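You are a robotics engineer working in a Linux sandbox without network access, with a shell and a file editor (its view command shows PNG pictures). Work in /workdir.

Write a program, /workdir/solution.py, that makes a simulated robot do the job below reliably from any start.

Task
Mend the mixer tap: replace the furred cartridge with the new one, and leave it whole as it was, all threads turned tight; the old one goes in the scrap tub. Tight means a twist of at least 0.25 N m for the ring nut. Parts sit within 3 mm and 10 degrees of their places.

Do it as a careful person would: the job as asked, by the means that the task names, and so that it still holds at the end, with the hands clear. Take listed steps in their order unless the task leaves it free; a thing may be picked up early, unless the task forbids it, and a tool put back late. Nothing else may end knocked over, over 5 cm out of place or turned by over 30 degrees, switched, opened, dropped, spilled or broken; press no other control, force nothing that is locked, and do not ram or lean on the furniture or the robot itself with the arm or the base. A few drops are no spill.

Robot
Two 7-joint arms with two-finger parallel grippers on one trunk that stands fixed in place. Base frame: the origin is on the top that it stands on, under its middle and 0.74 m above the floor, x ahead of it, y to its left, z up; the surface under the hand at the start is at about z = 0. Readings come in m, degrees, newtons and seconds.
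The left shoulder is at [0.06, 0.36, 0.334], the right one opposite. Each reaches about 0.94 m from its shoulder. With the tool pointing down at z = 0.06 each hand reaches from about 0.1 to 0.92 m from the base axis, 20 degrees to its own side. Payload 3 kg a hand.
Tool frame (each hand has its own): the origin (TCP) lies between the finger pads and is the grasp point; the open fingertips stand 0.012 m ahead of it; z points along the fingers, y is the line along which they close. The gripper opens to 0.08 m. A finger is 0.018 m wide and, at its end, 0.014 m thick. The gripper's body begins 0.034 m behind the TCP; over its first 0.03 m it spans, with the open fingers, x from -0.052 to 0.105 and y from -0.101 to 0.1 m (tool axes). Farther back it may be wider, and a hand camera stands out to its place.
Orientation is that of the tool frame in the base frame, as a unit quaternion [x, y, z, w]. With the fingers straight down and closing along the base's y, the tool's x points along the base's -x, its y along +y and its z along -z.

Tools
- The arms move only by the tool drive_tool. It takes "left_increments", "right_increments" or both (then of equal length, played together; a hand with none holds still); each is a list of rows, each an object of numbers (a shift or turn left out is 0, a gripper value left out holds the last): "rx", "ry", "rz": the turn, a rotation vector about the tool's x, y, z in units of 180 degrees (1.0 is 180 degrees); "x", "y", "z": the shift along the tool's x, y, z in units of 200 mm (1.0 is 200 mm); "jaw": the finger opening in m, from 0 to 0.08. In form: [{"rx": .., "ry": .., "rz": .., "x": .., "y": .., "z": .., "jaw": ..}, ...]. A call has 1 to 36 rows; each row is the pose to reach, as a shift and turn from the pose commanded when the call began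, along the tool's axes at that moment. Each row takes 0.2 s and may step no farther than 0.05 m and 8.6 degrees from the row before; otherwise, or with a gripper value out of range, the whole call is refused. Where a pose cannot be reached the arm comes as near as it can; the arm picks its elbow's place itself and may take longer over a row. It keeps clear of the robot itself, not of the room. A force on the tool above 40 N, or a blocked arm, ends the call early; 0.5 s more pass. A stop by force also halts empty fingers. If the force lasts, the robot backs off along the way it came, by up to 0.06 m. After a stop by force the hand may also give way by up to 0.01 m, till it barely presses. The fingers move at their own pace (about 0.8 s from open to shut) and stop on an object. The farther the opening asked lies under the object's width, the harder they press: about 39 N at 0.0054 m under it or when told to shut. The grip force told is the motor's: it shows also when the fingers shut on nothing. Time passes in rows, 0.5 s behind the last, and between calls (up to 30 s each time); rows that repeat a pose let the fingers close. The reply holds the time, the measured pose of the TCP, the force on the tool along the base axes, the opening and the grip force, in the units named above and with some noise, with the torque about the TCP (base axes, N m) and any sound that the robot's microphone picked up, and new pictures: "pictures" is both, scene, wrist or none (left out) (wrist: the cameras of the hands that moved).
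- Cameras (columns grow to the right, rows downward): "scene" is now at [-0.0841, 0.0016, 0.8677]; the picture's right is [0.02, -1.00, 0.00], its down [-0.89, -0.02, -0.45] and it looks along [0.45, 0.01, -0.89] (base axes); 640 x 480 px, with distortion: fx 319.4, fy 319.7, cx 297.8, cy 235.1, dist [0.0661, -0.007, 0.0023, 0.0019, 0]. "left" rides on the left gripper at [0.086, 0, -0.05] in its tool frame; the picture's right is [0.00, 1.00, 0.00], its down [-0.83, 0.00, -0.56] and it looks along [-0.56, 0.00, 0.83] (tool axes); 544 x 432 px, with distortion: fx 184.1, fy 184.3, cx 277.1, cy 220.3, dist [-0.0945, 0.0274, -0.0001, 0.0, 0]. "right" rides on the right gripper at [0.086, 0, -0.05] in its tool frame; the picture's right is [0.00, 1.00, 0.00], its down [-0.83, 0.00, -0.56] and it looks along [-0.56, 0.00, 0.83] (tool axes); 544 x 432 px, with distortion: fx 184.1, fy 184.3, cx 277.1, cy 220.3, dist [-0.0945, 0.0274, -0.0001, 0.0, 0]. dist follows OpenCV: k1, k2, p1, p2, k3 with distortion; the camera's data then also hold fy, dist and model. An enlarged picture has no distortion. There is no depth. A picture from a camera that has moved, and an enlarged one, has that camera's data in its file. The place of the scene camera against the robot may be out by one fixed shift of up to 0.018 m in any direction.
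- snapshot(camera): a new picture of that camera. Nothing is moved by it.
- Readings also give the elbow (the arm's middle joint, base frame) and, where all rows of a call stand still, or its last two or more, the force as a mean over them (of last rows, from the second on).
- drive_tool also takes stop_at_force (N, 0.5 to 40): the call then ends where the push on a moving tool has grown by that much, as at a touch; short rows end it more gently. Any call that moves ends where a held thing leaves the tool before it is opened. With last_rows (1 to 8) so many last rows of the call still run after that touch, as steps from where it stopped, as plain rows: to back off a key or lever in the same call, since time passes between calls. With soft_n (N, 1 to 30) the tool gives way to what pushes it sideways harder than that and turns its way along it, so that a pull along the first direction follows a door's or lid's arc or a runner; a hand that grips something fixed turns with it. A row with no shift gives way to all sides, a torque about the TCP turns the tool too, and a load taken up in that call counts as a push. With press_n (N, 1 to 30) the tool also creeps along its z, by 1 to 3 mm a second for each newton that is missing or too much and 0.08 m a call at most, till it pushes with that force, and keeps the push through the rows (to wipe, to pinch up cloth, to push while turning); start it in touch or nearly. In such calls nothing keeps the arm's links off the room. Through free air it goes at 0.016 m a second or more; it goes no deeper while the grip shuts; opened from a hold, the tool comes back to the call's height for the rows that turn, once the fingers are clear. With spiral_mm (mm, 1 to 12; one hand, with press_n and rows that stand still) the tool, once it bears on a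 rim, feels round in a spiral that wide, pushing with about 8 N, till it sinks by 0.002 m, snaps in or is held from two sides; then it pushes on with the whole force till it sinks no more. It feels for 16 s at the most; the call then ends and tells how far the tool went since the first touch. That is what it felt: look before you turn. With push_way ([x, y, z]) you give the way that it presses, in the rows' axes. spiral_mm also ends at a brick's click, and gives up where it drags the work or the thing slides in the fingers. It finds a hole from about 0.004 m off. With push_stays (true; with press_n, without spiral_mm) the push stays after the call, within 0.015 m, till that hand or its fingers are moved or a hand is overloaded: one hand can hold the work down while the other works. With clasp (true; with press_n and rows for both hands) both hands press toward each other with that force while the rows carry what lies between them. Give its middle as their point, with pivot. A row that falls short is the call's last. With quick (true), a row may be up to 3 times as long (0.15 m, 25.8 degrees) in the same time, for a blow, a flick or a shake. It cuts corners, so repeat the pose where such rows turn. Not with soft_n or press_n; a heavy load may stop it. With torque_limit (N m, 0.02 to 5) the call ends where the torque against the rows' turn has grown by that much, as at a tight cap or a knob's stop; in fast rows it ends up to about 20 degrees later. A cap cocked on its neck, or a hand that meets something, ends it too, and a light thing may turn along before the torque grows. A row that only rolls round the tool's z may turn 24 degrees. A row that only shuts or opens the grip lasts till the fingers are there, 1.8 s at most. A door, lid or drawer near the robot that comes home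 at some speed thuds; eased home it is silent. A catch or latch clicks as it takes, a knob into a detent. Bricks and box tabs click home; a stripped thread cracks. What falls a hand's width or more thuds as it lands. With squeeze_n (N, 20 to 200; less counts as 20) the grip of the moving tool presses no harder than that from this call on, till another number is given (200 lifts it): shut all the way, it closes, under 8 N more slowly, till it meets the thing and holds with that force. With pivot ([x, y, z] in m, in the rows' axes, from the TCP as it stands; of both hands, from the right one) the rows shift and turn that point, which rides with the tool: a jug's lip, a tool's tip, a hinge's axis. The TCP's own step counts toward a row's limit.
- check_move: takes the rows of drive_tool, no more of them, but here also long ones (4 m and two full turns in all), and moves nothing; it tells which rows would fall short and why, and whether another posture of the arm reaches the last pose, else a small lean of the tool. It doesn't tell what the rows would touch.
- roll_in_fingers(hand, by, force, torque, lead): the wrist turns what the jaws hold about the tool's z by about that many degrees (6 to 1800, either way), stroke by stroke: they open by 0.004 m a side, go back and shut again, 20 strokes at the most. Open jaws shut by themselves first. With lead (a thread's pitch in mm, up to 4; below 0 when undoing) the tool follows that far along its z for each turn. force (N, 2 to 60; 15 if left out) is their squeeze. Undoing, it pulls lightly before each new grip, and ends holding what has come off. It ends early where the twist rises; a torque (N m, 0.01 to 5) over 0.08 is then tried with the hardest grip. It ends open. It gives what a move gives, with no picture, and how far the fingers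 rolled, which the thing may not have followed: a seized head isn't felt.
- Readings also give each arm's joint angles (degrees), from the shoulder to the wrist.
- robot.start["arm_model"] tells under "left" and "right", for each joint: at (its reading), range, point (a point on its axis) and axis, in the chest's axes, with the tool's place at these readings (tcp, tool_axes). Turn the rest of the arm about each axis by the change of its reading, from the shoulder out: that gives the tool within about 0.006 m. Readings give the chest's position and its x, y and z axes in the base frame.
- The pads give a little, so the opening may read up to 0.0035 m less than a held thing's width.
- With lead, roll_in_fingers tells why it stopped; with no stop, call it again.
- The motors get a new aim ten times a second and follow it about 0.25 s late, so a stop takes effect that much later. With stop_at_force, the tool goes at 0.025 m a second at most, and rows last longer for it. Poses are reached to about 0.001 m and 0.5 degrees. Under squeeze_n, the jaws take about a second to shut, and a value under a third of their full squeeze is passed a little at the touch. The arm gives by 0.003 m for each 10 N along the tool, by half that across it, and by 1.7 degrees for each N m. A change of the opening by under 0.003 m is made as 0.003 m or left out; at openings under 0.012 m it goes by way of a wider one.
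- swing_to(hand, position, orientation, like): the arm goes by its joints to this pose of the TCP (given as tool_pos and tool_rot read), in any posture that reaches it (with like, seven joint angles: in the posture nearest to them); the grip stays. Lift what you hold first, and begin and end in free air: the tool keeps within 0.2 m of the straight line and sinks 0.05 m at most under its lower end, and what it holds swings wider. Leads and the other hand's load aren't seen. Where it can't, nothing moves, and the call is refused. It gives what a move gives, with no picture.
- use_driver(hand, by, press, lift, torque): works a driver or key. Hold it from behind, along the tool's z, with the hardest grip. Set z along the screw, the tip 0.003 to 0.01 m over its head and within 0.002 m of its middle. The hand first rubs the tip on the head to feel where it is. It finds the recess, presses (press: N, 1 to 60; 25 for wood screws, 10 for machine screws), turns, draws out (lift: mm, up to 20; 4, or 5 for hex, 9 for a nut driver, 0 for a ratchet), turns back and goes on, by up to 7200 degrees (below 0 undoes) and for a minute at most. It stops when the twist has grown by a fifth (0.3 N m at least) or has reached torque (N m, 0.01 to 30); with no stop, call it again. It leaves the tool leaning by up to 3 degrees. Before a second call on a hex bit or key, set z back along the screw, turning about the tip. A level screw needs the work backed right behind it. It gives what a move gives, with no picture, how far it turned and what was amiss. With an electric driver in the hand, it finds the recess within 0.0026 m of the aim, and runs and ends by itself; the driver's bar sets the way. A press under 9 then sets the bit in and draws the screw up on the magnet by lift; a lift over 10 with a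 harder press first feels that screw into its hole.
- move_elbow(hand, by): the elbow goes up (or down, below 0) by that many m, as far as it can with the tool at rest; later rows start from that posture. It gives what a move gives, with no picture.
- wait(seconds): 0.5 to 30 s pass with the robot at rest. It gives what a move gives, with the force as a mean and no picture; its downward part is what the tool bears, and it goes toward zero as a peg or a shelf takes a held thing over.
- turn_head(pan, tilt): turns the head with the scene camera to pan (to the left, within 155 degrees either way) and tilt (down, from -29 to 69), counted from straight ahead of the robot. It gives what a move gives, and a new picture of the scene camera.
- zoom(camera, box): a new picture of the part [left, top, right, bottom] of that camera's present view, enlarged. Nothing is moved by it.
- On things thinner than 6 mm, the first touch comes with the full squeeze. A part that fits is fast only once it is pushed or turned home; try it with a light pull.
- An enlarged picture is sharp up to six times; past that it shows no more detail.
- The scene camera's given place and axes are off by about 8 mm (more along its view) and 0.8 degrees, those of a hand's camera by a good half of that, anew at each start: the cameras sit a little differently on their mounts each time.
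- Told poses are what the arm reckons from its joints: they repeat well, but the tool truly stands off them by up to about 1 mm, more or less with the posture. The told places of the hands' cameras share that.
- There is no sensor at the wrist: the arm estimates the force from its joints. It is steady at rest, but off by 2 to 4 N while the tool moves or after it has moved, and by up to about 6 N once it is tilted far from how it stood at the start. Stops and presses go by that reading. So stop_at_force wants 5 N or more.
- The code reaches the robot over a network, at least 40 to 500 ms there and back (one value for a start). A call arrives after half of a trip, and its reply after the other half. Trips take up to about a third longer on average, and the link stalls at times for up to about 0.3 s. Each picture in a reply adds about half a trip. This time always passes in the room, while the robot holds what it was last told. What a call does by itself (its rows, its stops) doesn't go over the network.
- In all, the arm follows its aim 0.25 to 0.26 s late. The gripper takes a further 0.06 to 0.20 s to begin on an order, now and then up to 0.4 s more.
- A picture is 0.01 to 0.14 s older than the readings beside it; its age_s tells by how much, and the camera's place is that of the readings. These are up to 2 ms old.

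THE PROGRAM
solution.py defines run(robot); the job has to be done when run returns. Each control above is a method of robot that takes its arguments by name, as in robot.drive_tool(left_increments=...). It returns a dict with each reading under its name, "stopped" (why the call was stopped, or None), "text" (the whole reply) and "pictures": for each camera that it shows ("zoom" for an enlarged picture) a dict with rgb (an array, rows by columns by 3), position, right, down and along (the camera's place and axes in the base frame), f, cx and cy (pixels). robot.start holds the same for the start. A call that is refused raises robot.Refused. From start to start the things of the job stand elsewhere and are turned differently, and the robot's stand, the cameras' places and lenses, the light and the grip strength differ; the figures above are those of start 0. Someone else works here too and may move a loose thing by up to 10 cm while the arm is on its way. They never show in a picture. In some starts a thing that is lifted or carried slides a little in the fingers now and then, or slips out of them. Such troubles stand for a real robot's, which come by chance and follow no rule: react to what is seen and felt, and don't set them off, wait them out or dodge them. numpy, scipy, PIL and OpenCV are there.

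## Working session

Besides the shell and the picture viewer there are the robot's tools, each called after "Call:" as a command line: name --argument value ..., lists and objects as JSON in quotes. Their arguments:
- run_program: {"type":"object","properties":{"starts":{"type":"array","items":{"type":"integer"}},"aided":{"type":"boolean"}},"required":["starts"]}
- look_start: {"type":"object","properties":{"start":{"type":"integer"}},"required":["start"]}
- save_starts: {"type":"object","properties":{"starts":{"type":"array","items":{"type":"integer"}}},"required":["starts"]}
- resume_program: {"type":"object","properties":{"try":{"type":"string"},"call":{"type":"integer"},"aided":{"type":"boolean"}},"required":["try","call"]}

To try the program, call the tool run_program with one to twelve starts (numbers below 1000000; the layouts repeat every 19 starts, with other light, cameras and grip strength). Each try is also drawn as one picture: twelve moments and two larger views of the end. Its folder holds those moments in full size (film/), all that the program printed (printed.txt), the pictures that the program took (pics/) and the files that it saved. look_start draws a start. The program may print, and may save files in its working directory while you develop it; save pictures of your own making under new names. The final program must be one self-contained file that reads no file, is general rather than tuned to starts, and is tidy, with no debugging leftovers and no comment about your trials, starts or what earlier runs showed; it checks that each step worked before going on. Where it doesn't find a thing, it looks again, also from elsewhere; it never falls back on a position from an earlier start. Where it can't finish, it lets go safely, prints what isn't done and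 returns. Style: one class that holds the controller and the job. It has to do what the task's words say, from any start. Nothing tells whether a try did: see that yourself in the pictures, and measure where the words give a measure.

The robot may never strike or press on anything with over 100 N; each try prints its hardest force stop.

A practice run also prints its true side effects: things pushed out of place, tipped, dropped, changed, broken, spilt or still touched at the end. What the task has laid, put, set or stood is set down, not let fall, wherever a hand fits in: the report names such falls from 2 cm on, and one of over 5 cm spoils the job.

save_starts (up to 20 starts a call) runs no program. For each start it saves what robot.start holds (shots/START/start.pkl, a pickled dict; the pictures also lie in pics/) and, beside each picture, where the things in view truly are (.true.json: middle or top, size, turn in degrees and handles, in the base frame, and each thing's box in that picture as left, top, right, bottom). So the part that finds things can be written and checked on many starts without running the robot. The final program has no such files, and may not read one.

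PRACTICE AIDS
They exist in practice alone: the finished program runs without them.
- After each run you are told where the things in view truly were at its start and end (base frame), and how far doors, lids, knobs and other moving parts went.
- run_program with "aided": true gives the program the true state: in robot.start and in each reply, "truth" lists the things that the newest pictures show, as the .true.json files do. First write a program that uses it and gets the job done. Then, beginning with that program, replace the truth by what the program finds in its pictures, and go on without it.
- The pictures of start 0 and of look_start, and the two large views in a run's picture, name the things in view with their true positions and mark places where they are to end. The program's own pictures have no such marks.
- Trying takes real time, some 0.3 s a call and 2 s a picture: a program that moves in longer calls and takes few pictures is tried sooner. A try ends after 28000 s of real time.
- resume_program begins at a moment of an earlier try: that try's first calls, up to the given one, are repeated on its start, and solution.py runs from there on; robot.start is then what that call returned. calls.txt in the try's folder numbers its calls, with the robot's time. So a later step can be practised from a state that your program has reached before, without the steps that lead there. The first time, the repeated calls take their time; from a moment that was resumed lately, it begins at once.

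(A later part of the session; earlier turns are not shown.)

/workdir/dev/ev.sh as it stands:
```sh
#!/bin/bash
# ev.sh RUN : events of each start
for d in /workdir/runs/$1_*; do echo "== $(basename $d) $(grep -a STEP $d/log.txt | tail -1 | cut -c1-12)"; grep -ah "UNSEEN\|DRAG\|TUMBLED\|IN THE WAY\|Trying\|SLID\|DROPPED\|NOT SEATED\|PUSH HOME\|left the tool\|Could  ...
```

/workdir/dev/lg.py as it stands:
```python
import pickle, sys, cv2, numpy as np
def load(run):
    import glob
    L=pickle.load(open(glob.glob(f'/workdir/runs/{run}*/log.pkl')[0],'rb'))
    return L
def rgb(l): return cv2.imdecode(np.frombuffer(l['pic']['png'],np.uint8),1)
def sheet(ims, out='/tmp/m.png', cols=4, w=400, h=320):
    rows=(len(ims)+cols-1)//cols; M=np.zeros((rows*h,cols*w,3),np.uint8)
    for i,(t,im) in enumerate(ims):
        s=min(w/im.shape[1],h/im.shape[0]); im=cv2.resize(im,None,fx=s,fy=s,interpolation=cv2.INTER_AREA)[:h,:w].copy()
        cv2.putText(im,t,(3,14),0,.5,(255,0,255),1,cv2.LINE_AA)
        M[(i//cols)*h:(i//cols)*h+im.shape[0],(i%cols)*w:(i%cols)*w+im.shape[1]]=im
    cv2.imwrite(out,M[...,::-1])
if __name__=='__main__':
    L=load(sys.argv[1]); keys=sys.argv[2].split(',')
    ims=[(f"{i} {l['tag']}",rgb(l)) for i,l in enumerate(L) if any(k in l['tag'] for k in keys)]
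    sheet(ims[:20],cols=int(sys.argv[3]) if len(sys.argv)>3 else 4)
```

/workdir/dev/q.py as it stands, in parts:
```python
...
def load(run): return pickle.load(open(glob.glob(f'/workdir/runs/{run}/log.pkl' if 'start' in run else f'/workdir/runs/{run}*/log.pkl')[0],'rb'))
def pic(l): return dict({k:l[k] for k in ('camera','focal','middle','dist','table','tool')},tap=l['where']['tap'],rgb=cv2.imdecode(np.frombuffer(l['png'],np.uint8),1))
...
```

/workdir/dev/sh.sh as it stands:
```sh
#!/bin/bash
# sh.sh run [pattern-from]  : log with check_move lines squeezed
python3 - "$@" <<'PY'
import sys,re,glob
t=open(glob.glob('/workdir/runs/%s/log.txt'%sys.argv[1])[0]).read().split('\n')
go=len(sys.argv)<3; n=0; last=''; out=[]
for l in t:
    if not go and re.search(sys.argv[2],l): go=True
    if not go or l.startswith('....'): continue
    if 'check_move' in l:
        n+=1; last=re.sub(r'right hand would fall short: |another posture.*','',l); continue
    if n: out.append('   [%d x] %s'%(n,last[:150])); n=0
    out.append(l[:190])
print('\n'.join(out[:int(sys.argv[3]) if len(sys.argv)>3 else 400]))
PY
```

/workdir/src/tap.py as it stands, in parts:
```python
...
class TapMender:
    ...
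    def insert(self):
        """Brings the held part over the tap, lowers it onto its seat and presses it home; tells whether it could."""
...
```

Call:
run_program --starts '[210,211,213,222,223,224,225,226,227,228,229,230]' --aided true

```text
start 210: the program ran to its end; ended at 1246 s after 798 calls; force stops 0; side effects: none; picture: runs/042_start210/film.png
truly, at the start (base frame, m): new cartridge middle [0.273, -0.073, 0.04], turned 28.0 degrees; dome cover middle [0.355, 0.05, 0.135], turned -90.0 degrees; mixer handle middle [0.318, 0.05, 0.174], turned -90.0 degrees; scrap tub top [0.308, -0.241, 0.004], turned 26.0 degrees; leaflet middle [0.567, -0.037, 0.133], turned -96.0 degrees
truly, at the end (base frame, m): new cartridge middle [0.353, 0.05, 0.134], turned -91.0 degrees; hot stop ring middle [0.355, 0.051, 0.158], turned -89.0 degrees; stem adapter middle [0.437, -0.221, 0.008], turned -107.0 degrees; dome cover middle [0.355, 0.05, 0.135], turned -90.0 degrees; mixer handle middle [0.332, 0.251, 0.018], turned -90.0 degrees; furred cartridge middle [0.307, -0.245, 0.044], turned -64.0 degrees; scrap tub top [0.308, -0.241, 0.004], turned 26.0 degrees; scrap tub middle [0.308, -0.241, 0.02], turned 26.0 degrees; leaflet middle [0.567, -0.037, 0.133], turned -96.0 degrees
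Could not fit the adapter: the fingers cannot get at the adapter. Not done: fit the adapter, fit the handle, leave the old cartridge in the tub, draw the hand clear.

start 211: the program ran to its end; ended at 1004 s after 692 calls; force stops 0; side effects: none; picture: runs/042_start211/film.png
truly, at the start (base frame, m): new cartridge middle [0.14, -0.027, 0.04], turned 134.0 degrees; dome cover middle [0.255, 0.2, 0.135], turned -90.0 degrees; mixer handle middle [0.218, 0.2, 0.174], turned -90.0 degrees; scrap tub top [0.18, -0.174, 0.004], turned -57.0 degrees; leaflet middle [0.476, 0.27, 0.133], turned -80.0 degrees
truly, at the end (base frame, m): dome cover middle [0.255, 0.2, 0.135], turned -89.0 degrees; mixer handle middle [0.218, 0.199, 0.174], turned -89.0 degrees; furred cartridge middle [0.192, -0.149, 0.044], turned -34.0 degrees; scrap tub top [0.18, -0.174, 0.004], turned -57.0 degrees; leaflet middle [0.476, 0.27, 0.133], turned -80.0 degrees
The tap is whole again with the new cartridge in it, and the old one is in the tub.

start 213: the program ran to its end; ended at 1308 s after 813 calls; force stops 0; side effects: none; picture: runs/042_start213/film.png
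truly, at the start (base frame, m): new cartridge middle [0.173, -0.158, 0.04], turned 153.0 degrees; dome cover middle [0.305, 0.05, 0.135], turned -90.0 degrees; mixer handle middle [0.268, 0.05, 0.174], turned -90.0 degrees; scrap tub top [0.318, -0.135, 0.004], turned -79.0 degrees; leaflet middle [0.516, -0.035, 0.133], turned -89.0 degrees
truly, at the end (base frame, m): dome cover middle [0.305, 0.05, 0.135], turned 159.0 degrees; mixer handle middle [0.268, 0.049, 0.174], turned -89.0 degrees; furred cartridge middle [0.321, -0.139, 0.044], turned -50.0 degrees; scrap tub top [0.32, -0.132, 0.004], turned -77.0 degrees; leaflet middle [0.516, -0.035, 0.133], turned -89.0 degrees; scrap tub middle [0.32, -0.132, 0.02], turned -77.0 degrees
The tap is whole again with the new cartridge in it, and the old one is in the tub.

start 222: the program ran to its end; ended at 2356 s after 1667 calls; force stops 0; side effects: none; picture: runs/042_start222/film.png
truly, at the start (base frame, m): new cartridge middle [0.401, -0.079, 0.04], turned 92.0 degrees; dome cover middle [0.355, 0.1, 0.135], turned -90.0 degrees; mixer handle middle [0.318, 0.1, 0.174], turned -90.0 degrees; scrap tub top [0.203, -0.086, 0.004], turned 128.0 degrees; leaflet middle [0.585, 0.085, 0.133], turned -79.0 degrees
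truly, at the end (base frame, m): new cartridge middle [0.353, 0.1, 0.134], turned -92.0 degrees; dome cover middle [0.355, 0.1, 0.135], turned -84.0 degrees; mixer handle middle [0.318, 0.1, 0.174], turned -90.0 degrees; furred cartridge middle [0.204, -0.078, 0.044], turned -27.0 degrees; scrap tub top [0.203, -0.086, 0.004], turned 128.0 degrees; leaflet middle [0.585, 0.085, 0.133], turned -79.0 degrees; scrap tub middle [0.203, -0.086, 0.02], turned 128.0 degrees
The tap is whole again with the new cartridge in it, and the old one is in the tub.

start 223: the program ran to its end; ended at 828 s after 586 calls; force stops 0; side effects: none; picture: runs/042_start223/film.png
truly, at the start (base frame, m): new cartridge middle [0.428, 0.111, 0.04], turned 10.0 degrees; dome cover middle [0.305, 0.15, 0.135], turned -90.0 degrees; mixer handle middle [0.268, 0.15, 0.174], turned -90.0 degrees; scrap tub top [0.386, -0.15, 0.004], turned 2.0 degrees; leaflet middle [0.581, 0.241, 0.133], turned -85.0 degrees
truly, at the end (base frame, m): new cartridge middle [0.303, 0.15, 0.134], turned -90.0 degrees; dome cover middle [0.305, 0.15, 0.135], turned -87.0 degrees; mixer handle middle [0.268, 0.149, 0.174], turned -89.0 degrees; furred cartridge middle [0.386, -0.138, 0.044], turned -56.0 degrees; scrap tub top [0.386, -0.15, 0.004], turned 2.0 degrees; leaflet middle [0.581, 0.241, 0.133], turned -85.0 degrees; scrap tub middle [0.386, -0.15, 0.02], turned 2.0 degrees
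The tap is whole again with the new cartridge in it, and the old one is in the tub.

start 224: the program ran to its end; ended at 1167 s after 806 calls; force stops 0; side effects: none; picture: runs/042_start224/film.png
truly, at the start (base frame, m): new cartridge middle [0.425, 0.16, 0.04], turned 138.0 degrees; dome cover middle [0.355, 0.1, 0.135], turned -90.0 degrees; mixer handle middle [0.318, 0.1, 0.174], turned -90.0 degrees; scrap tub top [0.154, -0.136, 0.004], turned 35.0 degrees; leaflet middle [0.642, 0.029, 0.133], turned -85.0 degrees
truly, at the end (base frame, m): new cartridge middle [0.354, 0.1, 0.134], turned -91.0 degrees; dome cover middle [0.355, 0.1, 0.135], turned -31.0 degrees; mixer handle middle [0.318, 0.099, 0.174], turned -89.0 degrees; furred cartridge middle [0.158, -0.136, 0.044], turned -23.0 degrees; scrap tub top [0.154, -0.136, 0.004], turned 35.0 degrees; leaflet middle [0.642, 0.029, 0.133], turned -85.0 degrees; scrap tub middle [0.154, -0.136, 0.02], turned 35.0 degrees
The tap is whole again with the new cartridge in it, and the old one is in the tub.

start 225: the program ran to its end; ended at 1564 s after 1019 calls; force stops 0; side effects: none; picture: runs/042_start225/film.png
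truly, at the start (base frame, m): new cartridge middle [0.256, 0.149, 0.04], turned 145.0 degrees; dome cover middle [0.355, 0.1, 0.135], turned -90.0 degrees; mixer handle middle [0.318, 0.1, 0.174], turned -90.0 degrees; scrap tub top [0.291, -0.177, 0.004], turned -99.0 degrees; leaflet middle [0.54, 0.189, 0.133], turned -83.0 degrees
truly, at the end (base frame, m): new cartridge middle [0.354, 0.1, 0.134], turned -91.0 degrees; dome cover middle [0.355, 0.1, 0.135], turned -93.0 degrees; mixer handle middle [0.318, 0.1, 0.174], turned -90.0 degrees; furred cartridge middle [0.292, -0.164, 0.044], turned -51.0 degrees; scrap tub top [0.291, -0.177, 0.004], turned -99.0 degrees; leaflet middle [0.54, 0.189, 0.133], turned -83.0 degrees; scrap tub middle [0.291, -0.177, 0.02], turned -99.0 degrees
The tap is whole again with the new cartridge in it, and the old one is in the tub.

start 226: the program ran to its end; ended at 1403 s after 911 calls; force stops 1, the hardest at 40 N; side effects: none; picture: runs/042_start226/film.png
truly, at the start (base frame, m): new cartridge middle [0.202, 0.187, 0.04], turned 39.0 degrees; dome cover middle [0.355, 0.15, 0.135], turned -90.0 degrees; mixer handle middle [0.318, 0.15, 0.174], turned -90.0 degrees; scrap tub top [0.307, -0.067, 0.004], turned 32.0 degrees; leaflet middle [0.58, 0.147, 0.133], turned -83.0 degrees
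truly, at the end (base frame, m): dome cover middle [0.355, 0.15, 0.135], turned -89.0 degrees; mixer handle middle [0.318, 0.15, 0.174], turned -89.0 degrees; furred cartridge middle [0.307, -0.065, 0.044], turned -41.0 degrees; scrap tub top [0.307, -0.067, 0.004], turned 32.0 degrees; leaflet middle [0.583, 0.15, 0.133], turned -83.0 degrees; scrap tub middle [0.307, -0.067, 0.02], turned 32.0 degrees
The tap is whole again with the new cartridge in it, and the old one is in the tub.

start 227: the program ran to its end; ended at 1102 s after 767 calls; force stops 0; side effects: none; picture: runs/042_start227/film.png
truly, at the start (base frame, m): new cartridge middle [0.257, -0.077, 0.04], turned -175.0 degrees; dome cover middle [0.255, 0.1, 0.135], turned -90.0 degrees; mixer handle middle [0.218, 0.1, 0.174], turned -90.0 degrees; scrap tub top [0.131, -0.062, 0.004], turned -3.0 degrees
truly, at the end (base frame, m): new cartridge middle [0.253, 0.1, 0.134], turned -90.0 degrees; dome cover middle [0.255, 0.1, 0.135], turned -86.0 degrees; mixer handle middle [0.218, 0.1, 0.174], turned -90.0 degrees; furred cartridge middle [0.136, -0.063, 0.044], turned -14.0 degrees; scrap tub top [0.131, -0.062, 0.004], turned -3.0 degrees; leaflet middle [0.455, 0.048, 0.133], turned -90.0 degrees; scrap tub middle [0.131, -0.062, 0.02], turned -3.0 degrees
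The tap is whole again with the new cartridge in it, and the old one is in the tub.

start 228: the program ran to its end; ended at 1082 s after 739 calls; force stops 0; side effects: none; picture: runs/042_start228/film.png
truly, at the start (base frame, m): new cartridge middle [0.297, 0.049, 0.04], turned -61.0 degrees; dome cover middle [0.305, 0.2, 0.135], turned -90.0 degrees; mixer handle middle [0.268, 0.2, 0.174], turned -90.0 degrees; scrap tub top [0.294, -0.166, 0.004], turned -54.0 degrees; leaflet middle [0.561, 0.079, 0.133], turned -74.0 degrees
truly, at the end (base frame, m): new cartridge middle [0.303, 0.2, 0.134], turned -91.0 degrees; dome cover middle [0.305, 0.2, 0.135], turned -90.0 degrees; mixer handle middle [0.268, 0.2, 0.174], turned -91.0 degrees; furred cartridge middle [0.293, -0.167, 0.044], turned -50.0 degrees; scrap tub top [0.294, -0.166, 0.004], turned -54.0 degrees; leaflet middle [0.561, 0.079, 0.133], turned -74.0 degrees
The tap is whole again with the new cartridge in it, and the old one is in the tub.

start 229: the program ran to its end; ended at 749 s after 335 calls; force stops 0; side effects: mx furred was dropped, not set down; picture: runs/042_start229/film.png
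truly, at the start (base frame, m): new cartridge middle [0.273, -0.073, 0.04], turned 28.0 degrees; dome cover middle [0.355, 0.05, 0.135], turned -90.0 degrees; mixer handle middle [0.318, 0.05, 0.174], turned -90.0 degrees; scrap tub top [0.308, -0.241, 0.004], turned 26.0 degrees
truly, at the end (base frame, m): new cartridge middle [0.273, -0.073, 0.04], turned 28.0 degrees; hot stop ring middle [0.444, -0.412, 0.005], turned -90.0 degrees; stem adapter middle [0.4, -0.352, 0.008], turned -60.0 degrees; ring nut middle [0.49, -0.456, 0.007], turned -129.0 degrees; mixer handle middle [0.334, 0.249, 0.018], turned -90.0 degrees; furred cartridge middle [0.337, -0.089, 0.017], turned 5.0 degrees; scrap tub top [0.308, -0.241, 0.004], turned 26.0 degrees; leaflet middle [0.567, -0.037, 0.133], turned -96.0 degrees; scrap tub middle [0.308, -0.241, 0.02], turned 26.0 degrees
Could not scrap the old cartridge: the fingers cannot get at the old cartridge. Not done: scrap the old cartridge, fit the new cartridge, fit the nut, fit the dome, fit the ring, fit the adapter, fit

start 230: the program ran to its end; ended at 1191 s after 868 calls; force stops 0; side effects: none; picture: runs/042_start230/film.png
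truly, at the start (base frame, m): new cartridge middle [0.14, -0.027, 0.04], turned 134.0 degrees; dome cover middle [0.255, 0.2, 0.135], turned -90.0 degrees; mixer handle middle [0.218, 0.2, 0.174], turned -90.0 degrees; scrap tub top [0.18, -0.174, 0.004], turned -57.0 degrees; leaflet middle [0.476, 0.27, 0.133], turned -80.0 degrees
truly, at the end (base frame, m): dome cover middle [0.255, 0.2, 0.135], turned 58.0 degrees; mixer handle middle [0.218, 0.199, 0.174], turned -89.0 degrees; furred cartridge middle [0.18, -0.145, 0.044], turned -32.0 degrees; scrap tub top [0.18, -0.174, 0.004], turned -57.0 degrees; leaflet middle [0.478, 0.271, 0.133], turned -80.0 degrees
The tap is whole again with the new cartridge in it, and the old one is in the tub.
```

```bash
cd /workdir; cp src/tap_v2.py solution.py; dev/ev.sh 042 150 | grep -v "POSTURE\|SLID" | uniq -c | cut -c5-
```

```text
  1 == 042_start210 1086.2 #710 
  1  124.0 #100   DROPPED ('adapter', 'set_down') [ 0.394  -0.2967  0.0682 25.106   0.0016]
  1 Trying again: the adapter slipped out of the fingers.
  1  145.0 #118   DRAG adapter 10 [(np.float64(-0.044), array([  0.3875,  -0.2054,   0.0288, 210.    ,  15.    ]), array([0.  , 0.06, 0.  ]), np.float64(0
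  1 Trying again: the adapter is no longer where it was.
  1  213.0 #160   DRAG adapter 6 [(np.float64(-0.04), array([  0.3872,  -0.2023,   0.0288, 210.    ,  15.    ]), array([0.  , 0.06, 0.  ]), np.float64(0.0
  1  251.0 #179   DRAG adapter 15 [(np.float64(-0.06), array([ 0.3819, -0.2018,  0.0269, 30.    , -0.    ]), array([0.  , 0.06, 0.  ]), np.float64(0.0)), 
  1 Trying again: the adapter is no longer where it was.
  1  326.1 #229   DRAG adapter 29 [(np.float64(-0.066), array([ 0.3844, -0.1837,  0.0269,  0.    , -0.    ]), array([0.015, 0.026, 0.   ]), np.float64(0.0
  1 1112.5 #731   DROPPED ('adapter', 'insert') [ 0.4044 -0.1364  0.1106 12.0835  0.1478]
  1 Trying again: the adapter slipped out of the fingers.
  1 1129.6 #746   DRAG adapter 0 []
  1 Trying again: the fingers cannot get at the adapter.
  1 1140.0 #751   DRAG adapter 0 []
  1 Trying again: the fingers cannot get at the adapter.
  1 1151.1 #756   DRAG adapter 0 []
  1 Trying again: the fingers cannot get at the adapter.
  1 1161.5 #761   DRAG adapter 0 []
  1 Trying again: the fingers cannot get at the adapter.
  1 1172.2 #766   DRAG adapter 0 []
  1 Trying again: the fingers cannot get at the adapter.
  1 1182.8 #771   DRAG adapter 0 []
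  1 Trying again: the fingers cannot get at the adapter.
  1 1193.2 #776   DRAG adapter 0 []
  1 Trying again: the fingers cannot get at the adapter.
  1 1204.2 #781   DRAG adapter 0 []
  1 Trying again: the fingers cannot get at the adapter.
  1 1214.8 #786   DRAG adapter 0 []
  1 Trying again: the fingers cannot get at the adapter.
  1 1225.7 #791   DRAG adapter 0 []
  1 Trying again: the fingers cannot get at the adapter.
  1 1236.4 #796   DRAG adapter 0 []
  1 Trying again: the fingers cannot get at the adapter.
  1 Could not fit the adapter: the fingers cannot get at the adapter. Not done: fit the adapter, fit the handle, leave the old cartridge in the tub, draw 
  1 == 042_start211 1000.5 #691 
  1  120.8 #102   DROPPED ('adapter', 'set_down') [ 0.295  -0.08    0.0614 -0.0002 -0.1146]
  1 Trying again: the adapter slipped out of the fingers.
  1  608.0 #439   DROPPED ('nut', 'insert') [ 0.5057 -0.0788  0.138   0.2387 -0.    ]
  1 Trying again: the nut slipped out of the fingers.
  1 == 042_start213 1305.3 #812 
  1  615.6 #392   SHIFTED tub ((0.318, -0.135, 0.02), -79.0) ((0.319, -0.137, 0.02), -79.0)
  1  617.5 #393   DROPPED ('nut', 'insert') [ 0.3318 -0.0299  0.2014  4.7506  0.2114]
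  1 Trying again: the nut slipped out of the fingers.
  1  878.6 #531   SHIFTED tub ((0.319, -0.137, 0.02), -79.0) ((0.32, -0.132, 0.02), -77.0)
  1  880.4 #532   DROPPED ('dome', 'insert') [ 0.34   -0.028   0.2116 16.9348  0.0658]
  1 Trying again: the dome slipped out of the fingers.
  1 1114.5 #678   PUSH HOME dome False
  1 == 042_start222 2353.5 #1666
  1  356.4 #226   DROPPED ('nut', 'set_down') [  0.3706  -0.0267   0.1065 125.3128   0.0935]
  1 Trying again: the nut slipped out of the fingers.
  1  375.0 #243   IN THE WAY new cartridge of nut
  1  727.2 #491   DROPPED ('nut', 'insert') [ 0.3649  0.0462  0.2011 -0.5853  0.    ]
  1 Trying again: the nut slipped out of the fingers.
  1 1256.4 #888       drive_tool stopped in row 12 : the held thing left the tool; the commanded pose is now the measured one z 0.0775 F [0.7, -2.1, 3.4] 
  1 Trying again: the nut slipped out of the fingers.
  1 1718.1 #1237       drive_tool stopped in row 3 : the held thing left the tool; the commanded pose is now the measured one z 0.0535 F [1.9, 0.2, 2.0] w
  1 Trying again: the nut slipped out of the fingers.
  1 == 042_start223  825.1 #585 
  1  108.8 #95   DROPPED ('adapter', 'set_down') [ 0.3249  0.0544  0.1668 33.8683  0.1289]
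  1 Trying again: the adapter slipped out of the fingers.
  1  445.3 #325   DROPPED ('nut', 'insert') [ 0.3056  0.1501  0.2014  0.2375 -0.0608]
  1 Trying again: the nut slipped out of the fingers.
  1 == 042_start224 1164.2 #805 
  1  124.4 #100   DROPPED ('adapter', 'set_down') [ 0.25   -0.05    0.0752 -0.4587 -0.3442]
  1 Trying again: the adapter slipped out of the fingers.
  1  653.1 #462   DROPPED ('nut', 'insert') [ 0.3885 -0.1675  0.0621  0.0734 -0.0327]
  1 Trying again: the nut slipped out of the fingers.
  1 Trying again: the nut is no longer where it was.
  1 == 042_start225 1561.3 #1018
  1   83.2 #71       drive_tool heard: thud | stopped in row 5 : the held thing left the tool; the commanded pose is now the measured one z 0.1998 F [0.7,
  1 Trying again: the handle slipped out of the fingers.
  1  712.2 #432   DROPPED ('new cartridge', 'insert') [ 0.3582 -0.0066  0.1361 12.8301  0.2668]
  1 Trying again: the new cartridge slipped out of the fingers.
  1  737.1 #452   IN THE WAY dome of new cartridge
  1  887.5 #554   GRASP UNSEEN
  1 1237.4 #766   DROPPED ('ring', 'insert') [ 0.2381  0.0194  0.075  69.2437  0.0042]
  1 Trying again: the ring slipped out of the fingers.
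  2 Trying again: the arm was stopped on its way: out of reach.
  1 == 042_start226 1399.6 #910 
  1  125.4 #97   DROPPED ('adapter', 'set_down') [ 0.42   -0.0187  0.0871 28.9851 -2.8894]
  1 Trying again: the adapter slipped out of the fingers.
  1  151.4 #120   DRAG adapter 1 [(np.float64(-0.016), array([  0.4721,   0.0156,   0.0297, 180.    ,  45.    ]), array([-0.015, -0.026,  0.   ]), np.floa
  1  193.5 #142   DRAG adapter 1 [(np.float64(-0.031), array([  0.4731,   0.0156,   0.0298, 180.    ,  30.    ]), array([-0.026, -0.015,  0.   ]), np.floa
  1  234.1 #162   DRAG adapter 0 []
  1  268.3 #176   SHIFTED leaflet ((0.58, 0.147, 0.133), -83.0) ((0.583, 0.15, 0.133), -83.0)
  1 Trying again: the fingers did not close on the adapter.
  1  281.3 #186   DRAG adapter 1 [(np.float64(-0.016), array([  0.4723,   0.015 ,   0.0297, 180.    ,  45.    ]), array([-0.015, -0.026,  0.   ]), np.floa
  1  319.8 #205   DRAG adapter 1 [(np.float64(-0.031), array([  0.4734,   0.0144,   0.0298, 180.    ,  30.    ]), array([-0.026, -0.015,  0.   ]), np.floa
  1  363.9 #229   DRAG adapter 1 [(np.float64(-0.015), array([  0.4717,   0.0132,   0.0297, 180.    ,  45.    ]), array([-0.015, -0.026,  0.   ]), np.floa
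  1 Trying again: the fingers cannot get at the adapter.
  1  477.7 #297   DROPPED ('ring', 'set_down') [ 0.4011 -0.1192  0.0648  0.0887 -0.0881]
  1 Trying again: the ring slipped out of the fingers.
  1 == 042_start227 1099.7 #766 
  1   75.7 #67       drive_tool stopped in row 3 : the held thing left the tool; the commanded pose is now the measured one z 0.2092 F [-1.2, 1.2, 1.8] w 
  1 Trying again: the handle slipped out of the fingers.
  1  512.2 #353   DROPPED ('nut', 'insert') [ 0.3095 -0.2133  0.0621 59.9754 -0.0704]
  1 Trying again: the nut slipped out of the fingers.
  1  532.5 #372   IN THE WAY handle of nut
  1  986.0 #677   DROPPED ('handle', 'insert') [ 0.3072 -0.2064  0.0646  0.5855 -0.    ]
  1 Trying again: the handle slipped out of the fingers.
  1 == 042_start228 1079.0 #738 
  1  161.4 #129   DROPPED ('ring', 'set_down') [ 0.4006 -0.1518  0.0655 -0.2182  0.0875]
  1 Trying again: the ring slipped out of the fingers.
  1  830.0 #538   DROPPED ('ring', 'insert') [ 0.328   0.1052  0.1788  0.1327 -0.    ]
  1 Trying again: the ring slipped out of the fingers.
  1 == 042_start229  454.5 #241 
  1  491.3 #263   DROPPED ('old cartridge', 'set_down') [ 0.3478 -0.0014  0.2051  5.8786  0.0235]
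  1 Trying again: the old cartridge slipped out of the fingers.
  1  528.5 #283   DRAG old cartridge 0 []
  1 Trying again: the fingers cannot get at the old cartridge.
  1  557.5 #288   DRAG old cartridge 0 []
  1 Trying again: the fingers cannot get at the old cartridge.
  1  587.3 #293   DRAG old cartridge 0 []
  1 Trying again: the fingers cannot get at the old cartridge.
  1  602.3 #298   DRAG old cartridge 0 []
  1 Trying again: the fingers cannot get at the old cartridge.
  1  619.5 #303   DRAG old cartridge 0 []
  1 Trying again: the fingers cannot get at the old cartridge.
  1  638.4 #308   DRAG old cartridge 0 []
  1 Trying again: the fingers cannot get at the old cartridge.
  1  657.7 #313   DRAG old cartridge 0 []
  1 Trying again: the fingers cannot get at the old cartridge.
  1  676.2 #318   DRAG old cartridge 0 []
  1 Trying again: the fingers cannot get at the old cartridge.
  1  694.9 #323   DRAG old cartridge 0 []
  1 Trying again: the fingers cannot get at the old cartridge.
  1  713.2 #328   DRAG old cartridge 0 []
  1 Trying again: the fingers cannot get at the old cartridge.
  1  731.1 #333   DRAG old cartridge 0 []
  1 Trying again: the fingers cannot get at the old cartridge.
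  1 Could not scrap the old cartridge: the fingers cannot get at the old cartridge. Not done: scrap the old cartridge, fit the new cartridge, fit the nut,
  1 == 042_start230 1188.8 #867 
  1   79.8 #71       drive_tool heard: thud | stopped in row 9 : the held thing left the tool; the commanded pose is now the measured one z 0.1568 F [0.6,
  1 Trying again: the handle slipped out of the fingers.
  1  191.2 #151   SHIFTED leaflet ((0.476, 0.27, 0.133), -80.0) ((0.478, 0.271, 0.133), -80.0)
  1  192.7 #152   DROPPED ('dome', 'set_down') [ 0.3062  0.0957  0.1668 -0.1601 -0.0368]
  1 Trying again: the dome slipped out of the fingers.
  1 Trying again: the fingers did not close on the dome.
  1  448.8 #310       drive_tool heard: thud | stopped in row 21 : the held thing left the tool; the commanded pose is now the measured one z 0.1108 F [-0
  1 Trying again: the nut slipped out of the fingers.
  1 Trying again: the nut is no longer where it was.
```

```bash
cd /workdir; dev/sh.sh 042_start222 "DROPPED \('nut', 'insert" 400 | grep -a "inspect\|grasp nut\|descend\|Trying\|hold\|SLID\|STEP" | cut -c1-150 | head -90
```

```text
Trying again: the nut slipped out of the fingers.
 742.6 #501   POSTURE True drive_tool [100.4, 0.0, -41.0, 161.7, -0.6, 18.4, -143.0] ['inspect']
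 746.0 #505   POSTURE False drive_tool [90.4, -7.7, -50.0, 169.2, -21.1, 16.8, -141.9] ['inspect']
 747.1 #507   inspect nut [ 0.3279 -0.0073  0.    ] [0.83 0.76] q 0.76 at [ 0.3278 -0.0073  0.0145] yaw 0.0 tilt 180.0 | err [-1.2 -0.3  0.3] yaw 162 
 749.9 #509   POSTURE True drive_tool [103.1, 1.0, -43.1, 161.5, 1.4, 18.0, -144.0] ['pick', 'inspect']
 751.0 #511   inspect nut [ 0.3278 -0.0073  0.    ] [] q 0.86 at [ 0.3279 -0.007   0.0145] yaw -0.0 tilt 180.0 | err [-1.1  0.   0.3] yaw 162 tilt 180
 751.0 #512   grasp nut [ 0.0724 75.      0.      0.    ] [ 0.3279 -0.007   0.0545 75.     -0.    ]
 772.2 #523   hold nut q 0.71 seen-grasp [ 0.2 -0.1 -0.3] pitch 179.9  err [-0.7  0.1  0.4] yaw 162 tilt 180
 784.2 #533   hold nut q 0.70 seen-grasp [ 0.1 -0.  -0.2] pitch 179.8  err [-0.6  1.2  0.5] yaw 162 tilt 180
 789.4 #535   descend True over 0.2 side [ 0.3 -0.2] [ 0.43   -0.44    0.0129 -0.      0.2307]
 802.1 #547   inspect nut [ 0.4297 -0.4402  0.    ] [0.84 0.83] q 0.83 at [ 0.4295 -0.4399  0.0145] yaw -0.0 tilt 180.0 | err [-0.5  1.1  0.3] yaw -12
 807.0 #552   inspect nut [ 0.4295 -0.4399  0.    ] [] q 0.84 at [ 0.4295 -0.4402  0.0145] yaw -0.0 tilt 180.0 | err [-0.5  0.8  0.3] yaw -123 tilt 18
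 807.0 #553   grasp nut [  0.0724  45.     -30.      -0.006 ] [  0.4252  -0.4445   0.0559  45.     -30.    ]
 827.4 #565   hold nut q 0.89 seen-grasp [-0.7 -0.3  0.3] pitch 149.7  err [-0.5  0.7  0.6] yaw -123 tilt 180
 837.0 #573   hold nut q 0.83 seen-grasp [-0.6 -0.4  0.3] pitch 149.7  err [-0.   0.5  0.8] yaw 17 tilt 87
 842.0 #575   descend True over 1.3 side [ 0.3 -0.7] [  0.4     -0.485    0.0298 -30.      62.8087]
 849.4 #581   inspect nut [ 0.3924 -0.4811  0.    ] [0.23] NOT SEEN q 0.23 {'name': 'ring nut', 'centre': [0.361, -0.466, 0.007], 'size': [0.049, 0.04
 862.9 #595   inspect nut [ 0.3599 -0.4653  0.    ] [0.84 0.8 ] q 0.80 at [ 0.3607 -0.4655  0.0145] yaw 0.0 tilt 180.0 | err [-0.3  0.5  0.3] yaw -49 
 867.1 #599   inspect nut [ 0.3607 -0.4655  0.    ] [] q 0.84 at [ 0.3607 -0.4657  0.0145] yaw -0.0 tilt 180.0 | err [-0.3  0.3  0.3] yaw -49 tilt 180
 867.1 #600   grasp nut [  0.0724  75.     -30.      -0.006 ] [  0.3592  -0.4715   0.0559  75.     -30.    ]
 888.8 #613   hold nut q 0.90 seen-grasp [-0.3 -0.4  0.5] pitch 149.8  err [0.1 0.5 0.7] yaw -49 tilt 180
 900.6 #623   hold nut q 0.85 seen-grasp [-0.3 -0.4  0.4] pitch 149.9  err [ 0.6 -0.1  0.1] yaw 10 tilt 87
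 905.9 #625   descend True over 0.9 side [0.1 0.1] [ 0.415  -0.47    0.0303  0.     63.15  ]
 913.6 #631   inspect nut [ 0.4072 -0.4699  0.    ] [0.19] NOT SEEN q 0.19 {'name': 'ring nut', 'centre': [0.37, -0.478, 0.007], 'size': [0.049, 0.049
 927.2 #645   inspect nut [ 0.3695 -0.4783  0.    ] [0.84 0.81] q 0.81 at [ 0.3701 -0.4774  0.0145] yaw -0.0 tilt 180.0 | err [0.1 0.6 0.3] yaw 14 til
 931.4 #649   inspect nut [ 0.3701 -0.4774  0.    ] [] q 0.84 at [ 0.37   -0.4774  0.0145] yaw 0.0 tilt 180.0 | err [0.  0.6 0.3] yaw 14 tilt 180
 931.4 #650   grasp nut [   0.0724 -105.      -30.       -0.006 ] [   0.3716   -0.4716    0.0559 -105.      -30.    ]
 955.1 #662   hold nut q 0.85 seen-grasp [-0.6 -0.   0.2] pitch 150.2  err [-0.3  1.7 -0.7] yaw 15 tilt 179
 967.3 #672   hold nut q 0.80 seen-grasp [-1.  -0.1  4.3] pitch 150.3  err [3.  0.3 3.1] yaw -65 tilt 89
 967.3 #672   SLID 3.8 [ 0.  -0.1  3.9] [ 0. -0.  0.]
 970.7 #677   hold nut q 0.75 seen-grasp [-10.    0.    4.3] pitch 150.7  err [-0.7  0.2  0.8] yaw -65 tilt 89
 970.7 #677   SLID 2.3 [-9.4  0.1  4.2] [-0.  -0.5  0. ]
 974.2 #682   hold nut q 0.72 seen-grasp [-1.   0.1  0.4] pitch 150.7  err [-0.3  0.4 -9.3] yaw -65 tilt 88
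 979.5 #684   descend True over -2.6 side [0.  0.2] [ 0.415  -0.47    0.0418  0.     63.8885]
 987.0 #690   inspect nut [ 0.4032 -0.4697  0.    ] [0.23] NOT SEEN q 0.23 {'name': 'ring nut', 'centre': [0.403, -0.47, 0.03], 'size': [0.049, 0.049,
1000.3 #704   inspect nut [ 0.3674 -0.4676  0.    ] [0.84 0.81] q 0.81 at [ 0.3684 -0.4669  0.0145] yaw -0.0 tilt 180.0
1005.1 #708   inspect nut [ 0.3684 -0.4669  0.    ] [] q 0.86 at [ 0.3682 -0.4671  0.0145] yaw -0.0 tilt 180.0
1005.1 #709   grasp nut [  0.0724 165.     -30.      -0.006 ] [  0.374   -0.4686   0.0559 165.     -30.    ]
1023.1 #717   hold nut q 0.91 seen-grasp [-0.5  0.2  0.2] pitch 149.8  err [0.2 0.3 0.4] yaw -83 tilt 180
1037.7 #726   hold nut q 0.86 seen-grasp [-0.4  0.3  0.1] pitch 149.8  err [0.3 0.6 0.4] yaw 157 tilt 87
1042.8 #728   descend True over 1.2 side [0.9 0.1] [  0.49    -0.545    0.0293 -60.      62.7065]
1052.4 #736   inspect nut [ 0.4863 -0.537   0.    ] [0.26] NOT SEEN q 0.26 {'name': 'ring nut', 'centre': [0.46, -0.512, 0.007], 'size': [0.049, 0.049
1066.0 #750   inspect nut [ 0.4599 -0.5106  0.    ] [0.86 0.77] q 0.77 at [ 0.4602 -0.5109  0.0145] yaw -0.0 tilt 180.0 | err [0.2 1.1 0.3] yaw 111 ti
1070.0 #754   inspect nut [ 0.4602 -0.5109  0.    ] [] q 0.85 at [ 0.4601 -0.5108  0.0145] yaw -0.0 tilt 180.0 | err [0.1 1.2 0.3] yaw 111 tilt 180
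1070.0 #755   grasp nut [  0.0724  45.     -30.      -0.006 ] [  0.4558  -0.5151   0.0559  45.     -30.    ]
1088.4 #764   hold nut q 0.86 seen-grasp [-0.5  0.2  0.4] pitch 149.4  err [0.2 0.9 0.7] yaw 111 tilt 180
1099.6 #774   hold nut q 0.83 seen-grasp [ 0.1 -0.   0.1] pitch 149.4  err [0.4 0.1 0.8] yaw -175 tilt 87
1104.7 #776   descend True over 1.2 side [ 0.2 -0.2] [ 0.4    -0.485   0.0293  0.     62.6333]
1115.8 #786   inspect nut [ 0.391  -0.4852  0.    ] [0.33 0.28 0.63] q 0.63 at [ 0.3626 -0.4811  0.0145] yaw 0.0 tilt 180.0 | err [-0.4  0.9  0.3] yaw
1124.0 #791   inspect nut [ 0.3626 -0.4811  0.    ] [] q 0.83 at [ 0.3623 -0.4817  0.0145] yaw -0.0 tilt 180.0 | err [-0.7  0.3  0.3] yaw 164 tilt 180
1124.0 #792   grasp nut [  0.0724  45.     -30.      -0.006 ] [  0.3581  -0.4859   0.0559  45.     -30.    ]
1138.3 #800   hold nut q 0.85 seen-grasp [-0.5 -0.1  0. ] pitch 149.9  err [-0.1  0.8  0.3] yaw 164 tilt 180
1149.8 #810   hold nut q 0.83 seen-grasp [-0.4 -0.1  0. ] pitch 149.9  err [-0.6  0.4  0.9] yaw -178 tilt 87
1155.1 #812   descend True over 1.7 side [-0.3 -1. ] [ 0.4    -0.485   0.0293  0.     63.0119]
1162.5 #818   inspect nut [ 0.3908 -0.486   0.    ] [0.2] NOT SEEN q 0.20 {'name': 'ring nut', 'centre': [0.355, -0.492, 0.007], 'size': [0.049, 0.049
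1176.0 #832   inspect nut [ 0.3542 -0.4914  0.    ] [0.83 0.8 ] q 0.80 at [ 0.3544 -0.4905  0.0145] yaw -0.0 tilt 180.0 | err [-0.6  1.5  0.3] yaw -16
1181.5 #836   inspect nut [ 0.3544 -0.4905  0.    ] [] q 0.87 at [ 0.3545 -0.4909  0.0145] yaw -0.0 tilt 180.0 | err [-0.5  1.1  0.3] yaw -168 tilt 18
1181.5 #837   grasp nut [  0.0724  45.     -30.      -0.006 ] [  0.3503  -0.4951   0.0559  45.     -30.    ]
1198.6 #847   hold nut q 0.88 seen-grasp [-0.4 -0.4  0.8] pitch 149.5  err [-0.4  1.1  0.6] yaw -168 tilt 180
1211.0 #857   hold nut q 0.83 seen-grasp [-0.3 -0.3  0.7] pitch 149.8  err [ 0.3  0.6 -0.1] yaw 179 tilt 87
1216.1 #859   descend True over 1.3 side [0.3 0.3] [ 0.415  -0.47    0.0295  0.     63.2597]
1228.2 #869   inspect nut [ 0.4067 -0.4697  0.    ] [0.36 0.35 0.63] q 0.63 at [ 0.3799 -0.4769  0.0145] yaw -0.0 tilt 180.0 | err [-0.1  1.1  0.3] ya
1235.5 #874   inspect nut [ 0.3799 -0.4769  0.    ] [] q 0.83 at [ 0.3796 -0.4768  0.0145] yaw -0.0 tilt 180.0 | err [-0.4  1.2  0.3] yaw -135 tilt 18
1235.5 #875   grasp nut [  0.0724  45.     -30.      -0.006 ] [  0.3754  -0.481    0.0559  45.     -30.    ]
1248.7 #882   hold nut q 0.85 seen-grasp [-0.4 -0.1 -0. ] pitch 149.9  err [-0.5  1.2  0.3] yaw -135 tilt 180
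Trying again: the nut slipped out of the fingers.
1273.0 #903   inspect nut [ 0.3293 -0.4997  0.    ] [0.85 0.81] q 0.81 at [ 0.33   -0.4992  0.0145] yaw -0.0 tilt 180.0 | err [-0.   0.8  0.3] yaw -10
1277.0 #907   inspect nut [ 0.33   -0.4992  0.    ] [] q 0.85 at [ 0.33   -0.4995  0.0145] yaw -0.0 tilt 180.0 | err [0.  0.5 0.3] yaw -109 tilt 180
1277.0 #908   grasp nut [  0.0724 105.     -30.      -0.006 ] [  0.3316  -0.5053   0.0559 105.     -30.    ]
1290.9 #915   hold nut q 0.85 seen-grasp [-0.3 -0.5  0.4] pitch 150.1  err [-0.2  0.3  0.8] yaw -109 tilt 180
1303.8 #925   hold nut q 0.79 seen-grasp [ 0.3 -0.1  0.1] pitch 150.0  err [0.6 0.3 0.2] yaw 168 tilt 87
1309.0 #927   descend True over 1.2 side [-0.7  0.7] [ 0.415  -0.47    0.0291  0.     63.1243]
1316.7 #933   inspect nut [ 0.405  -0.4693  0.    ] [0.19] NOT SEEN q 0.19 {'name': 'ring nut', 'centre': [0.369, -0.473, 0.007], 'size': [0.049, 0.04
1330.5 #947   inspect nut [ 0.3687 -0.4729  0.    ] [0.84 0.81] q 0.81 at [ 0.369  -0.4724  0.0145] yaw -0.0 tilt 180.0 | err [-0.   0.6  0.3] yaw -12
1335.2 #951   inspect nut [ 0.369  -0.4724  0.    ] [] q 0.86 at [ 0.3689 -0.4721  0.0145] yaw -0.0 tilt 180.0 | err [-0.1  0.9  0.3] yaw -12 tilt 180
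1335.2 #952   grasp nut [  0.0724  75.     -30.      -0.006 ] [  0.3674  -0.4779   0.0559  75.     -30.    ]
1355.3 #963   hold nut q 0.78 seen-grasp [-0.2 -0.1 -0. ] pitch 149.5  err [0.3 0.7 0.4] yaw -12 tilt 180
1367.3 #973   hold nut q 0.74 seen-grasp [-0.  -0.1 -0.2] pitch 149.8  err [-0.6  0.2  0.4] yaw 5 tilt 87
1372.3 #975   descend True over 1.4 side [-0.2  0.2] [ 0.415  -0.47    0.0297  0.     62.8734]
1380.1 #981   inspect nut [ 0.4064 -0.4698  0.    ] [0.19] NOT SEEN q 0.19 {'name': 'ring nut', 'centre': [0.371, -0.462, 0.007], 'size': [0.049, 0.04
1393.8 #995   inspect nut [ 0.3707 -0.4621  0.    ] [0.83 0.81] q 0.81 at [ 0.3709 -0.4615  0.0145] yaw 0.0 tilt 180.0 | err [-0.1  0.5  0.3] yaw 79 t
1397.9 #999   inspect nut [ 0.3709 -0.4615  0.    ] [] q 0.85 at [ 0.3708 -0.4616  0.0145] yaw -0.0 tilt 180.0 | err [-0.2  0.4  0.3] yaw 79 tilt 180
1397.9 #1000   grasp nut [  0.0724 135.     -30.      -0.006 ] [  0.375   -0.4658   0.0559 135.     -30.    ]
1420.3 #1013   hold nut q 0.88 seen-grasp [-0.9  0.2  0. ] pitch 150.3  err [ 0.4  1.  -0.5] yaw 79 tilt 180
1432.7 #1023   hold nut q 0.84 seen-grasp [-0.4 -0.1 -0.4] pitch 150.5  err [-0.9  0.8  0.6] yaw -5 tilt 87
1437.8 #1025   descend True over 2.0 side [-0.1 -0.1] [ 0.415  -0.47    0.0295  0.     63.179 ]
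1445.5 #1031   inspect nut [ 0.4057 -0.4701  0.    ] [0.2] NOT SEEN q 0.20 {'name': 'ring nut', 'centre': [0.369, -0.469, 0.007], 'size': [0.049, 0.04
1459.9 #1045   inspect nut [ 0.3687 -0.4679  0.    ] [0.8  0.79] q 0.79 at [ 0.369  -0.4675  0.0145] yaw -0.0 tilt 180.0 | err [-0.   1.5  0.3] yaw -1
1465.6 #1049   inspect nut [ 0.369  -0.4675  0.    ] [] q 0.82 at [ 0.3688 -0.4677  0.0145] yaw -0.0 tilt 180.0 | err [-0.2  1.3  0.3] yaw -135 tilt 1
1465.6 #1050   grasp nut [  0.0724 105.     -30.      -0.006 ] [  0.3703  -0.4735   0.0559 105.     -30.    ]
```

```bash
cd /workdir; dev/sh.sh 042_start229 "DROPPED" 14 | cut -c1-220; dev/sh.sh 042_start210 "DROPPED \('adapter', 'insert" 12 | cut -c1-220;  dev/sh.sh 042_start226 "DROPPED" 45 | cut -c1-200; python - <<'E'
import sys; sys.path.insert(0,'/workdir/dev')
from q import *
ims=[]
for run,a,b in (('042_start229',264,283),('042_start210',732,746),('042_start226',98,142)):
    L=[l for l in load(run) if a<=l['call']<=b]
    w=[l for l in L if l['tag'].endswith('watch')][:1]+[l for l in L if l['tag'].endswith('inspect')][-2:]
    ims+=[('%s #%d %s'%(run[-3:],l['call'],l['tag']),pic(l)['rgb']) for l in w]
sheet(ims,cols=3,w=500,h=400)
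E
```

```text
 491.3 #263   DROPPED ('old cartridge', 'set_down') [ 0.3478 -0.0014  0.2051  5.8786  0.0235]
Trying again: the old cartridge slipped out of the fingers.
 499.9 #273   sift old cartridge [[0.35, -0.085], [0.405, 0.0], [0.305, 0.105], [0.44, -0.385]] [0.45 0.41 0.47 0.22] -> [([0.377, 0.078, 0.052], 90), ([0.337, -0.075, 0.0], 0), ([0.385, -0.
 516.9 #279   inspect old cartridge [0.3371 0.0779 0.035 ] [0.62 0.62 0.48] q 0.65 at [0.3468 0.0624 0.035 ] yaw -156.1 tilt 0.0 | err [ 11.  151.9  57.5] yaw 109 tilt 90
 516.9 #279   LOSE old cartridge ['pick']
 528.5 #283   inspect old cartridge [0.3468 0.0624 0.035 ] [0.45 0.45 0.62] q 1.01 at [0.3554 0.0477 0.1214] yaw -140.0 tilt 164.0 | err [ 22.5 126.3  66.5] yaw 125 tilt 90
 528.5 #283   options old cartridge 0 []
 528.5 #283   grasp old cartridge NO PLAN
 528.5 #283   DRAG old cartridge 0 []
 528.5 #283   dragged False [ 0.4393  0.0614  0.1897 -4.1783  0.    ]
 528.5 #283   options old cartridge 0 []
 528.5 #283   grasp old cartridge NO PLAN
Trying again: the fingers cannot get at the old cartridge.
 554.1 #284   LOSE old cartridge ['pick']
1112.5 #731   DROPPED ('adapter', 'insert') [ 0.4044 -0.1364  0.1106 12.0835  0.1478]
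Trying again: the adapter slipped out of the fingers.
1119.5 #738   sift adapter [[0.435, -0.22], [0.155, 0.085], [0.42, 0.025], [0.49, 0.145]] [0.66] -> [([0.43, -0.219, 0.007], 90)]
1126.3 #742   inspect adapter [ 0.4376 -0.221   0.    ] [0.85 0.85] q 0.85 at [ 0.4295 -0.2192  0.0074] yaw -16.9 tilt 90.0 | err [ 0.1 -0.5 -0.6] yaw 0 tilt 90
1126.3 #742   LOSE adapter ['pick']
1129.6 #746   inspect adapter [ 0.4371 -0.2215  0.    ] [] q 0.84 at [ 0.4295 -0.219   0.0074] yaw -16.8 tilt 90.0 | err [ 0.1 -0.4 -0.6] yaw 0 tilt 90
1129.6 #746   options adapter 0 []
1129.6 #746   grasp adapter NO PLAN
1129.6 #746   DRAG adapter 0 []
1129.6 #746   dragged False [  0.3724  -0.1678   0.148  140.1618   0.    ]
1129.6 #746   options adapter 0 []
1129.6 #746   grasp adapter NO PLAN
 125.4 #97   DROPPED ('adapter', 'set_down') [ 0.42   -0.0187  0.0871 28.9851 -2.8894]
Trying again: the adapter slipped out of the fingers.
 132.8 #104   sift adapter [[0.48, 0.065], [0.315, -0.05], [0.425, 0.13], [0.495, 0.0]] [0.67] -> [([0.47, 0.064, 0.007], 90)]
 143.2 #112   inspect adapter [0.4776 0.067  0.    ] [0.76 0.74] q 0.74 at [0.4693 0.0645 0.0074] yaw -161.0 tilt 90.0 | err [-0.1  0.1 -0.6] yaw 89 tilt 90
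 143.2 #112   LOSE adapter ['pick']
 151.4 #120   inspect adapter [0.4769 0.0671 0.    ] [0.77 0.72] q 0.72 at [0.4843 0.0695 0.0074] yaw -161.1 tilt 90.0 | err [-0.3 -0.1 -0.6] yaw 89 tilt 90
 151.4 #120   options adapter 0 []
 151.4 #120   grasp adapter NO PLAN
 151.4 #120   DRAG adapter 1 [(np.float64(-0.016), array([  0.4721,   0.0156,   0.0297, 180.    ,  45.    ]), array([-0.015, -0.026,  0.   ]), np.float64(0.08))]
 177.6 #127       drive_tool stopped in row 22 : force z 0.0299 F [-0.8, 0.5, -0.8] w 0.0798
 177.6 #127   LOSE adapter ['pick']
 181.4 #129   dragged True [  0.4568  -0.0113   0.0701 180.0439  45.0283]
 185.2 #134   sift adapter [[0.475, 0.065], [0.48, 0.125], [0.47, 0.215], [0.495, 0.0]] [0.74] -> [([0.468, 0.062, 0.007], 90)]
 193.5 #142   inspect adapter [0.4753 0.0649 0.    ] [0.87 0.79] q 0.79 at [0.4681 0.0623 0.0075] yaw -159.8 tilt 90.0 | err [-0.4  0.1 -0.6] yaw 90 tilt 90
 193.5 #142   options adapter 0 []
 193.5 #142   grasp adapter NO PLAN
 193.5 #142   DRAG adapter 1 [(np.float64(-0.031), array([  0.4731,   0.0156,   0.0298, 180.    ,  30.    ]), array([-0.026, -0.015,  0.   ]), np.float64(0.08))]
 217.5 #147       drive_tool stopped in row 23 : force z 0.0302 F [-0.8, 1.6, -1.2] w 0.0798
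 217.5 #147   LOSE adapter ['pick']
 221.3 #149   dragged True [  0.4473   0.0012   0.0703 179.9405  30.1288]
 225.4 #154   sift adapter [[0.475, 0.065], [0.295, -0.055], [0.475, 0.175], [0.425, 0.155]] [0.69] -> [([0.468, 0.063, 0.007], 90)]
 234.1 #162   inspect adapter [0.4758 0.0659 0.    ] [0.82 0.76] q 0.76 at [0.4685 0.0629 0.0075] yaw -160.6 tilt 90.0 | err [ 0.1 -0.5 -0.6] yaw 89 tilt 90
 234.1 #162   options adapter 0 []
 234.1 #162   grasp adapter NO PLAN
 234.1 #162   DRAG adapter 0 []
 234.1 #162   dragged False [  0.4157  -0.0345   0.1955 195.6893   0.    ]
 234.1 #162   options adapter 4 [[959.789, 0.039, 0.0, -15.0, 0.0], [999.789, 0.023, 0.0, -15.0, 0.0], [1079.475, 0.039, 0.0, -15.0, -0.006]]
 234.1 #163   grasp adapter [  0.0389   0.     -15.       0.    ] [  0.4761   0.0655   0.0549  19.3722 -15.    ]
 256.9 #167   look adapter q 0.53 at [0.4683 0.0634 0.0089] yaw -160.2 tilt 90.0 | err [-0.1  0.1  0.9] yaw 90 tilt 90
 268.3 #176   SHIFTED leaflet ((0.58, 0.147, 0.133), -83.0) ((0.583, 0.15, 0.133), -83.0)
 268.3 #176       drive_tool stopped in row 1 : the force on the tool passed its limit at 40 N (the readings are from after the stop); the commanded pose is now the measured one z 0.0142 F [
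Trying again: the fingers did not close on the adapter.
 271.9 #178   LOSE adapter ['pick']
 281.3 #186   inspect adapter [0.4759 0.0661 0.    ] [0.75 0.74] q 0.74 at [0.4844 0.069  0.0074] yaw -160.6 tilt 90.0 | err [-0.1  0.3 -0.6] yaw 89 tilt 90
 281.3 #186   options adapter 0 []
 281.3 #186   grasp adapter NO PLAN
 281.3 #186   DRAG adapter 1 [(np.float64(-0.016), array([  0.4723,   0.015 ,   0.0297, 180.    ,  45.    ]), array([-0.015, -0.026,  0.   ]), np.float64(0.08))]
 303.8 #190       drive_tool stopped in row 23 : force z 0.0301 F [-0.7, 1.3, 0.4] w 0.0794
 303.8 #190   LOSE adapter ['pick']
 307.7 #192   dragged True [  0.4573  -0.011    0.0697 179.9382  45.134 ]
 311.5 #197   sift adapter [[0.475, 0.065], [0.42, 0.125], [0.37, -0.025], [0.39, -0.05]] [0.74] -> [([0.469, 0.062, 0.007], 90)]
 319.8 #205   inspect adapter [0.4762 0.0643 0.    ] [0.84 0.74] q 0.74 at [0.4684 0.0613 0.0075] yaw -160.9 tilt 90.0 | err [-0.1 -0.1 -0.6] yaw 90 tilt 90
 319.8 #205   options adapter 0 []
 319.8 #205   grasp adapter NO PLAN
 319.8 #205   DRAG adapter 1 [(np.float64(-0.031), array([  0.4734,   0.0144,   0.0298, 180.    ,  30.    ]), array([-0.026, -0.015,  0.   ]), np.float64(0.08))]
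```

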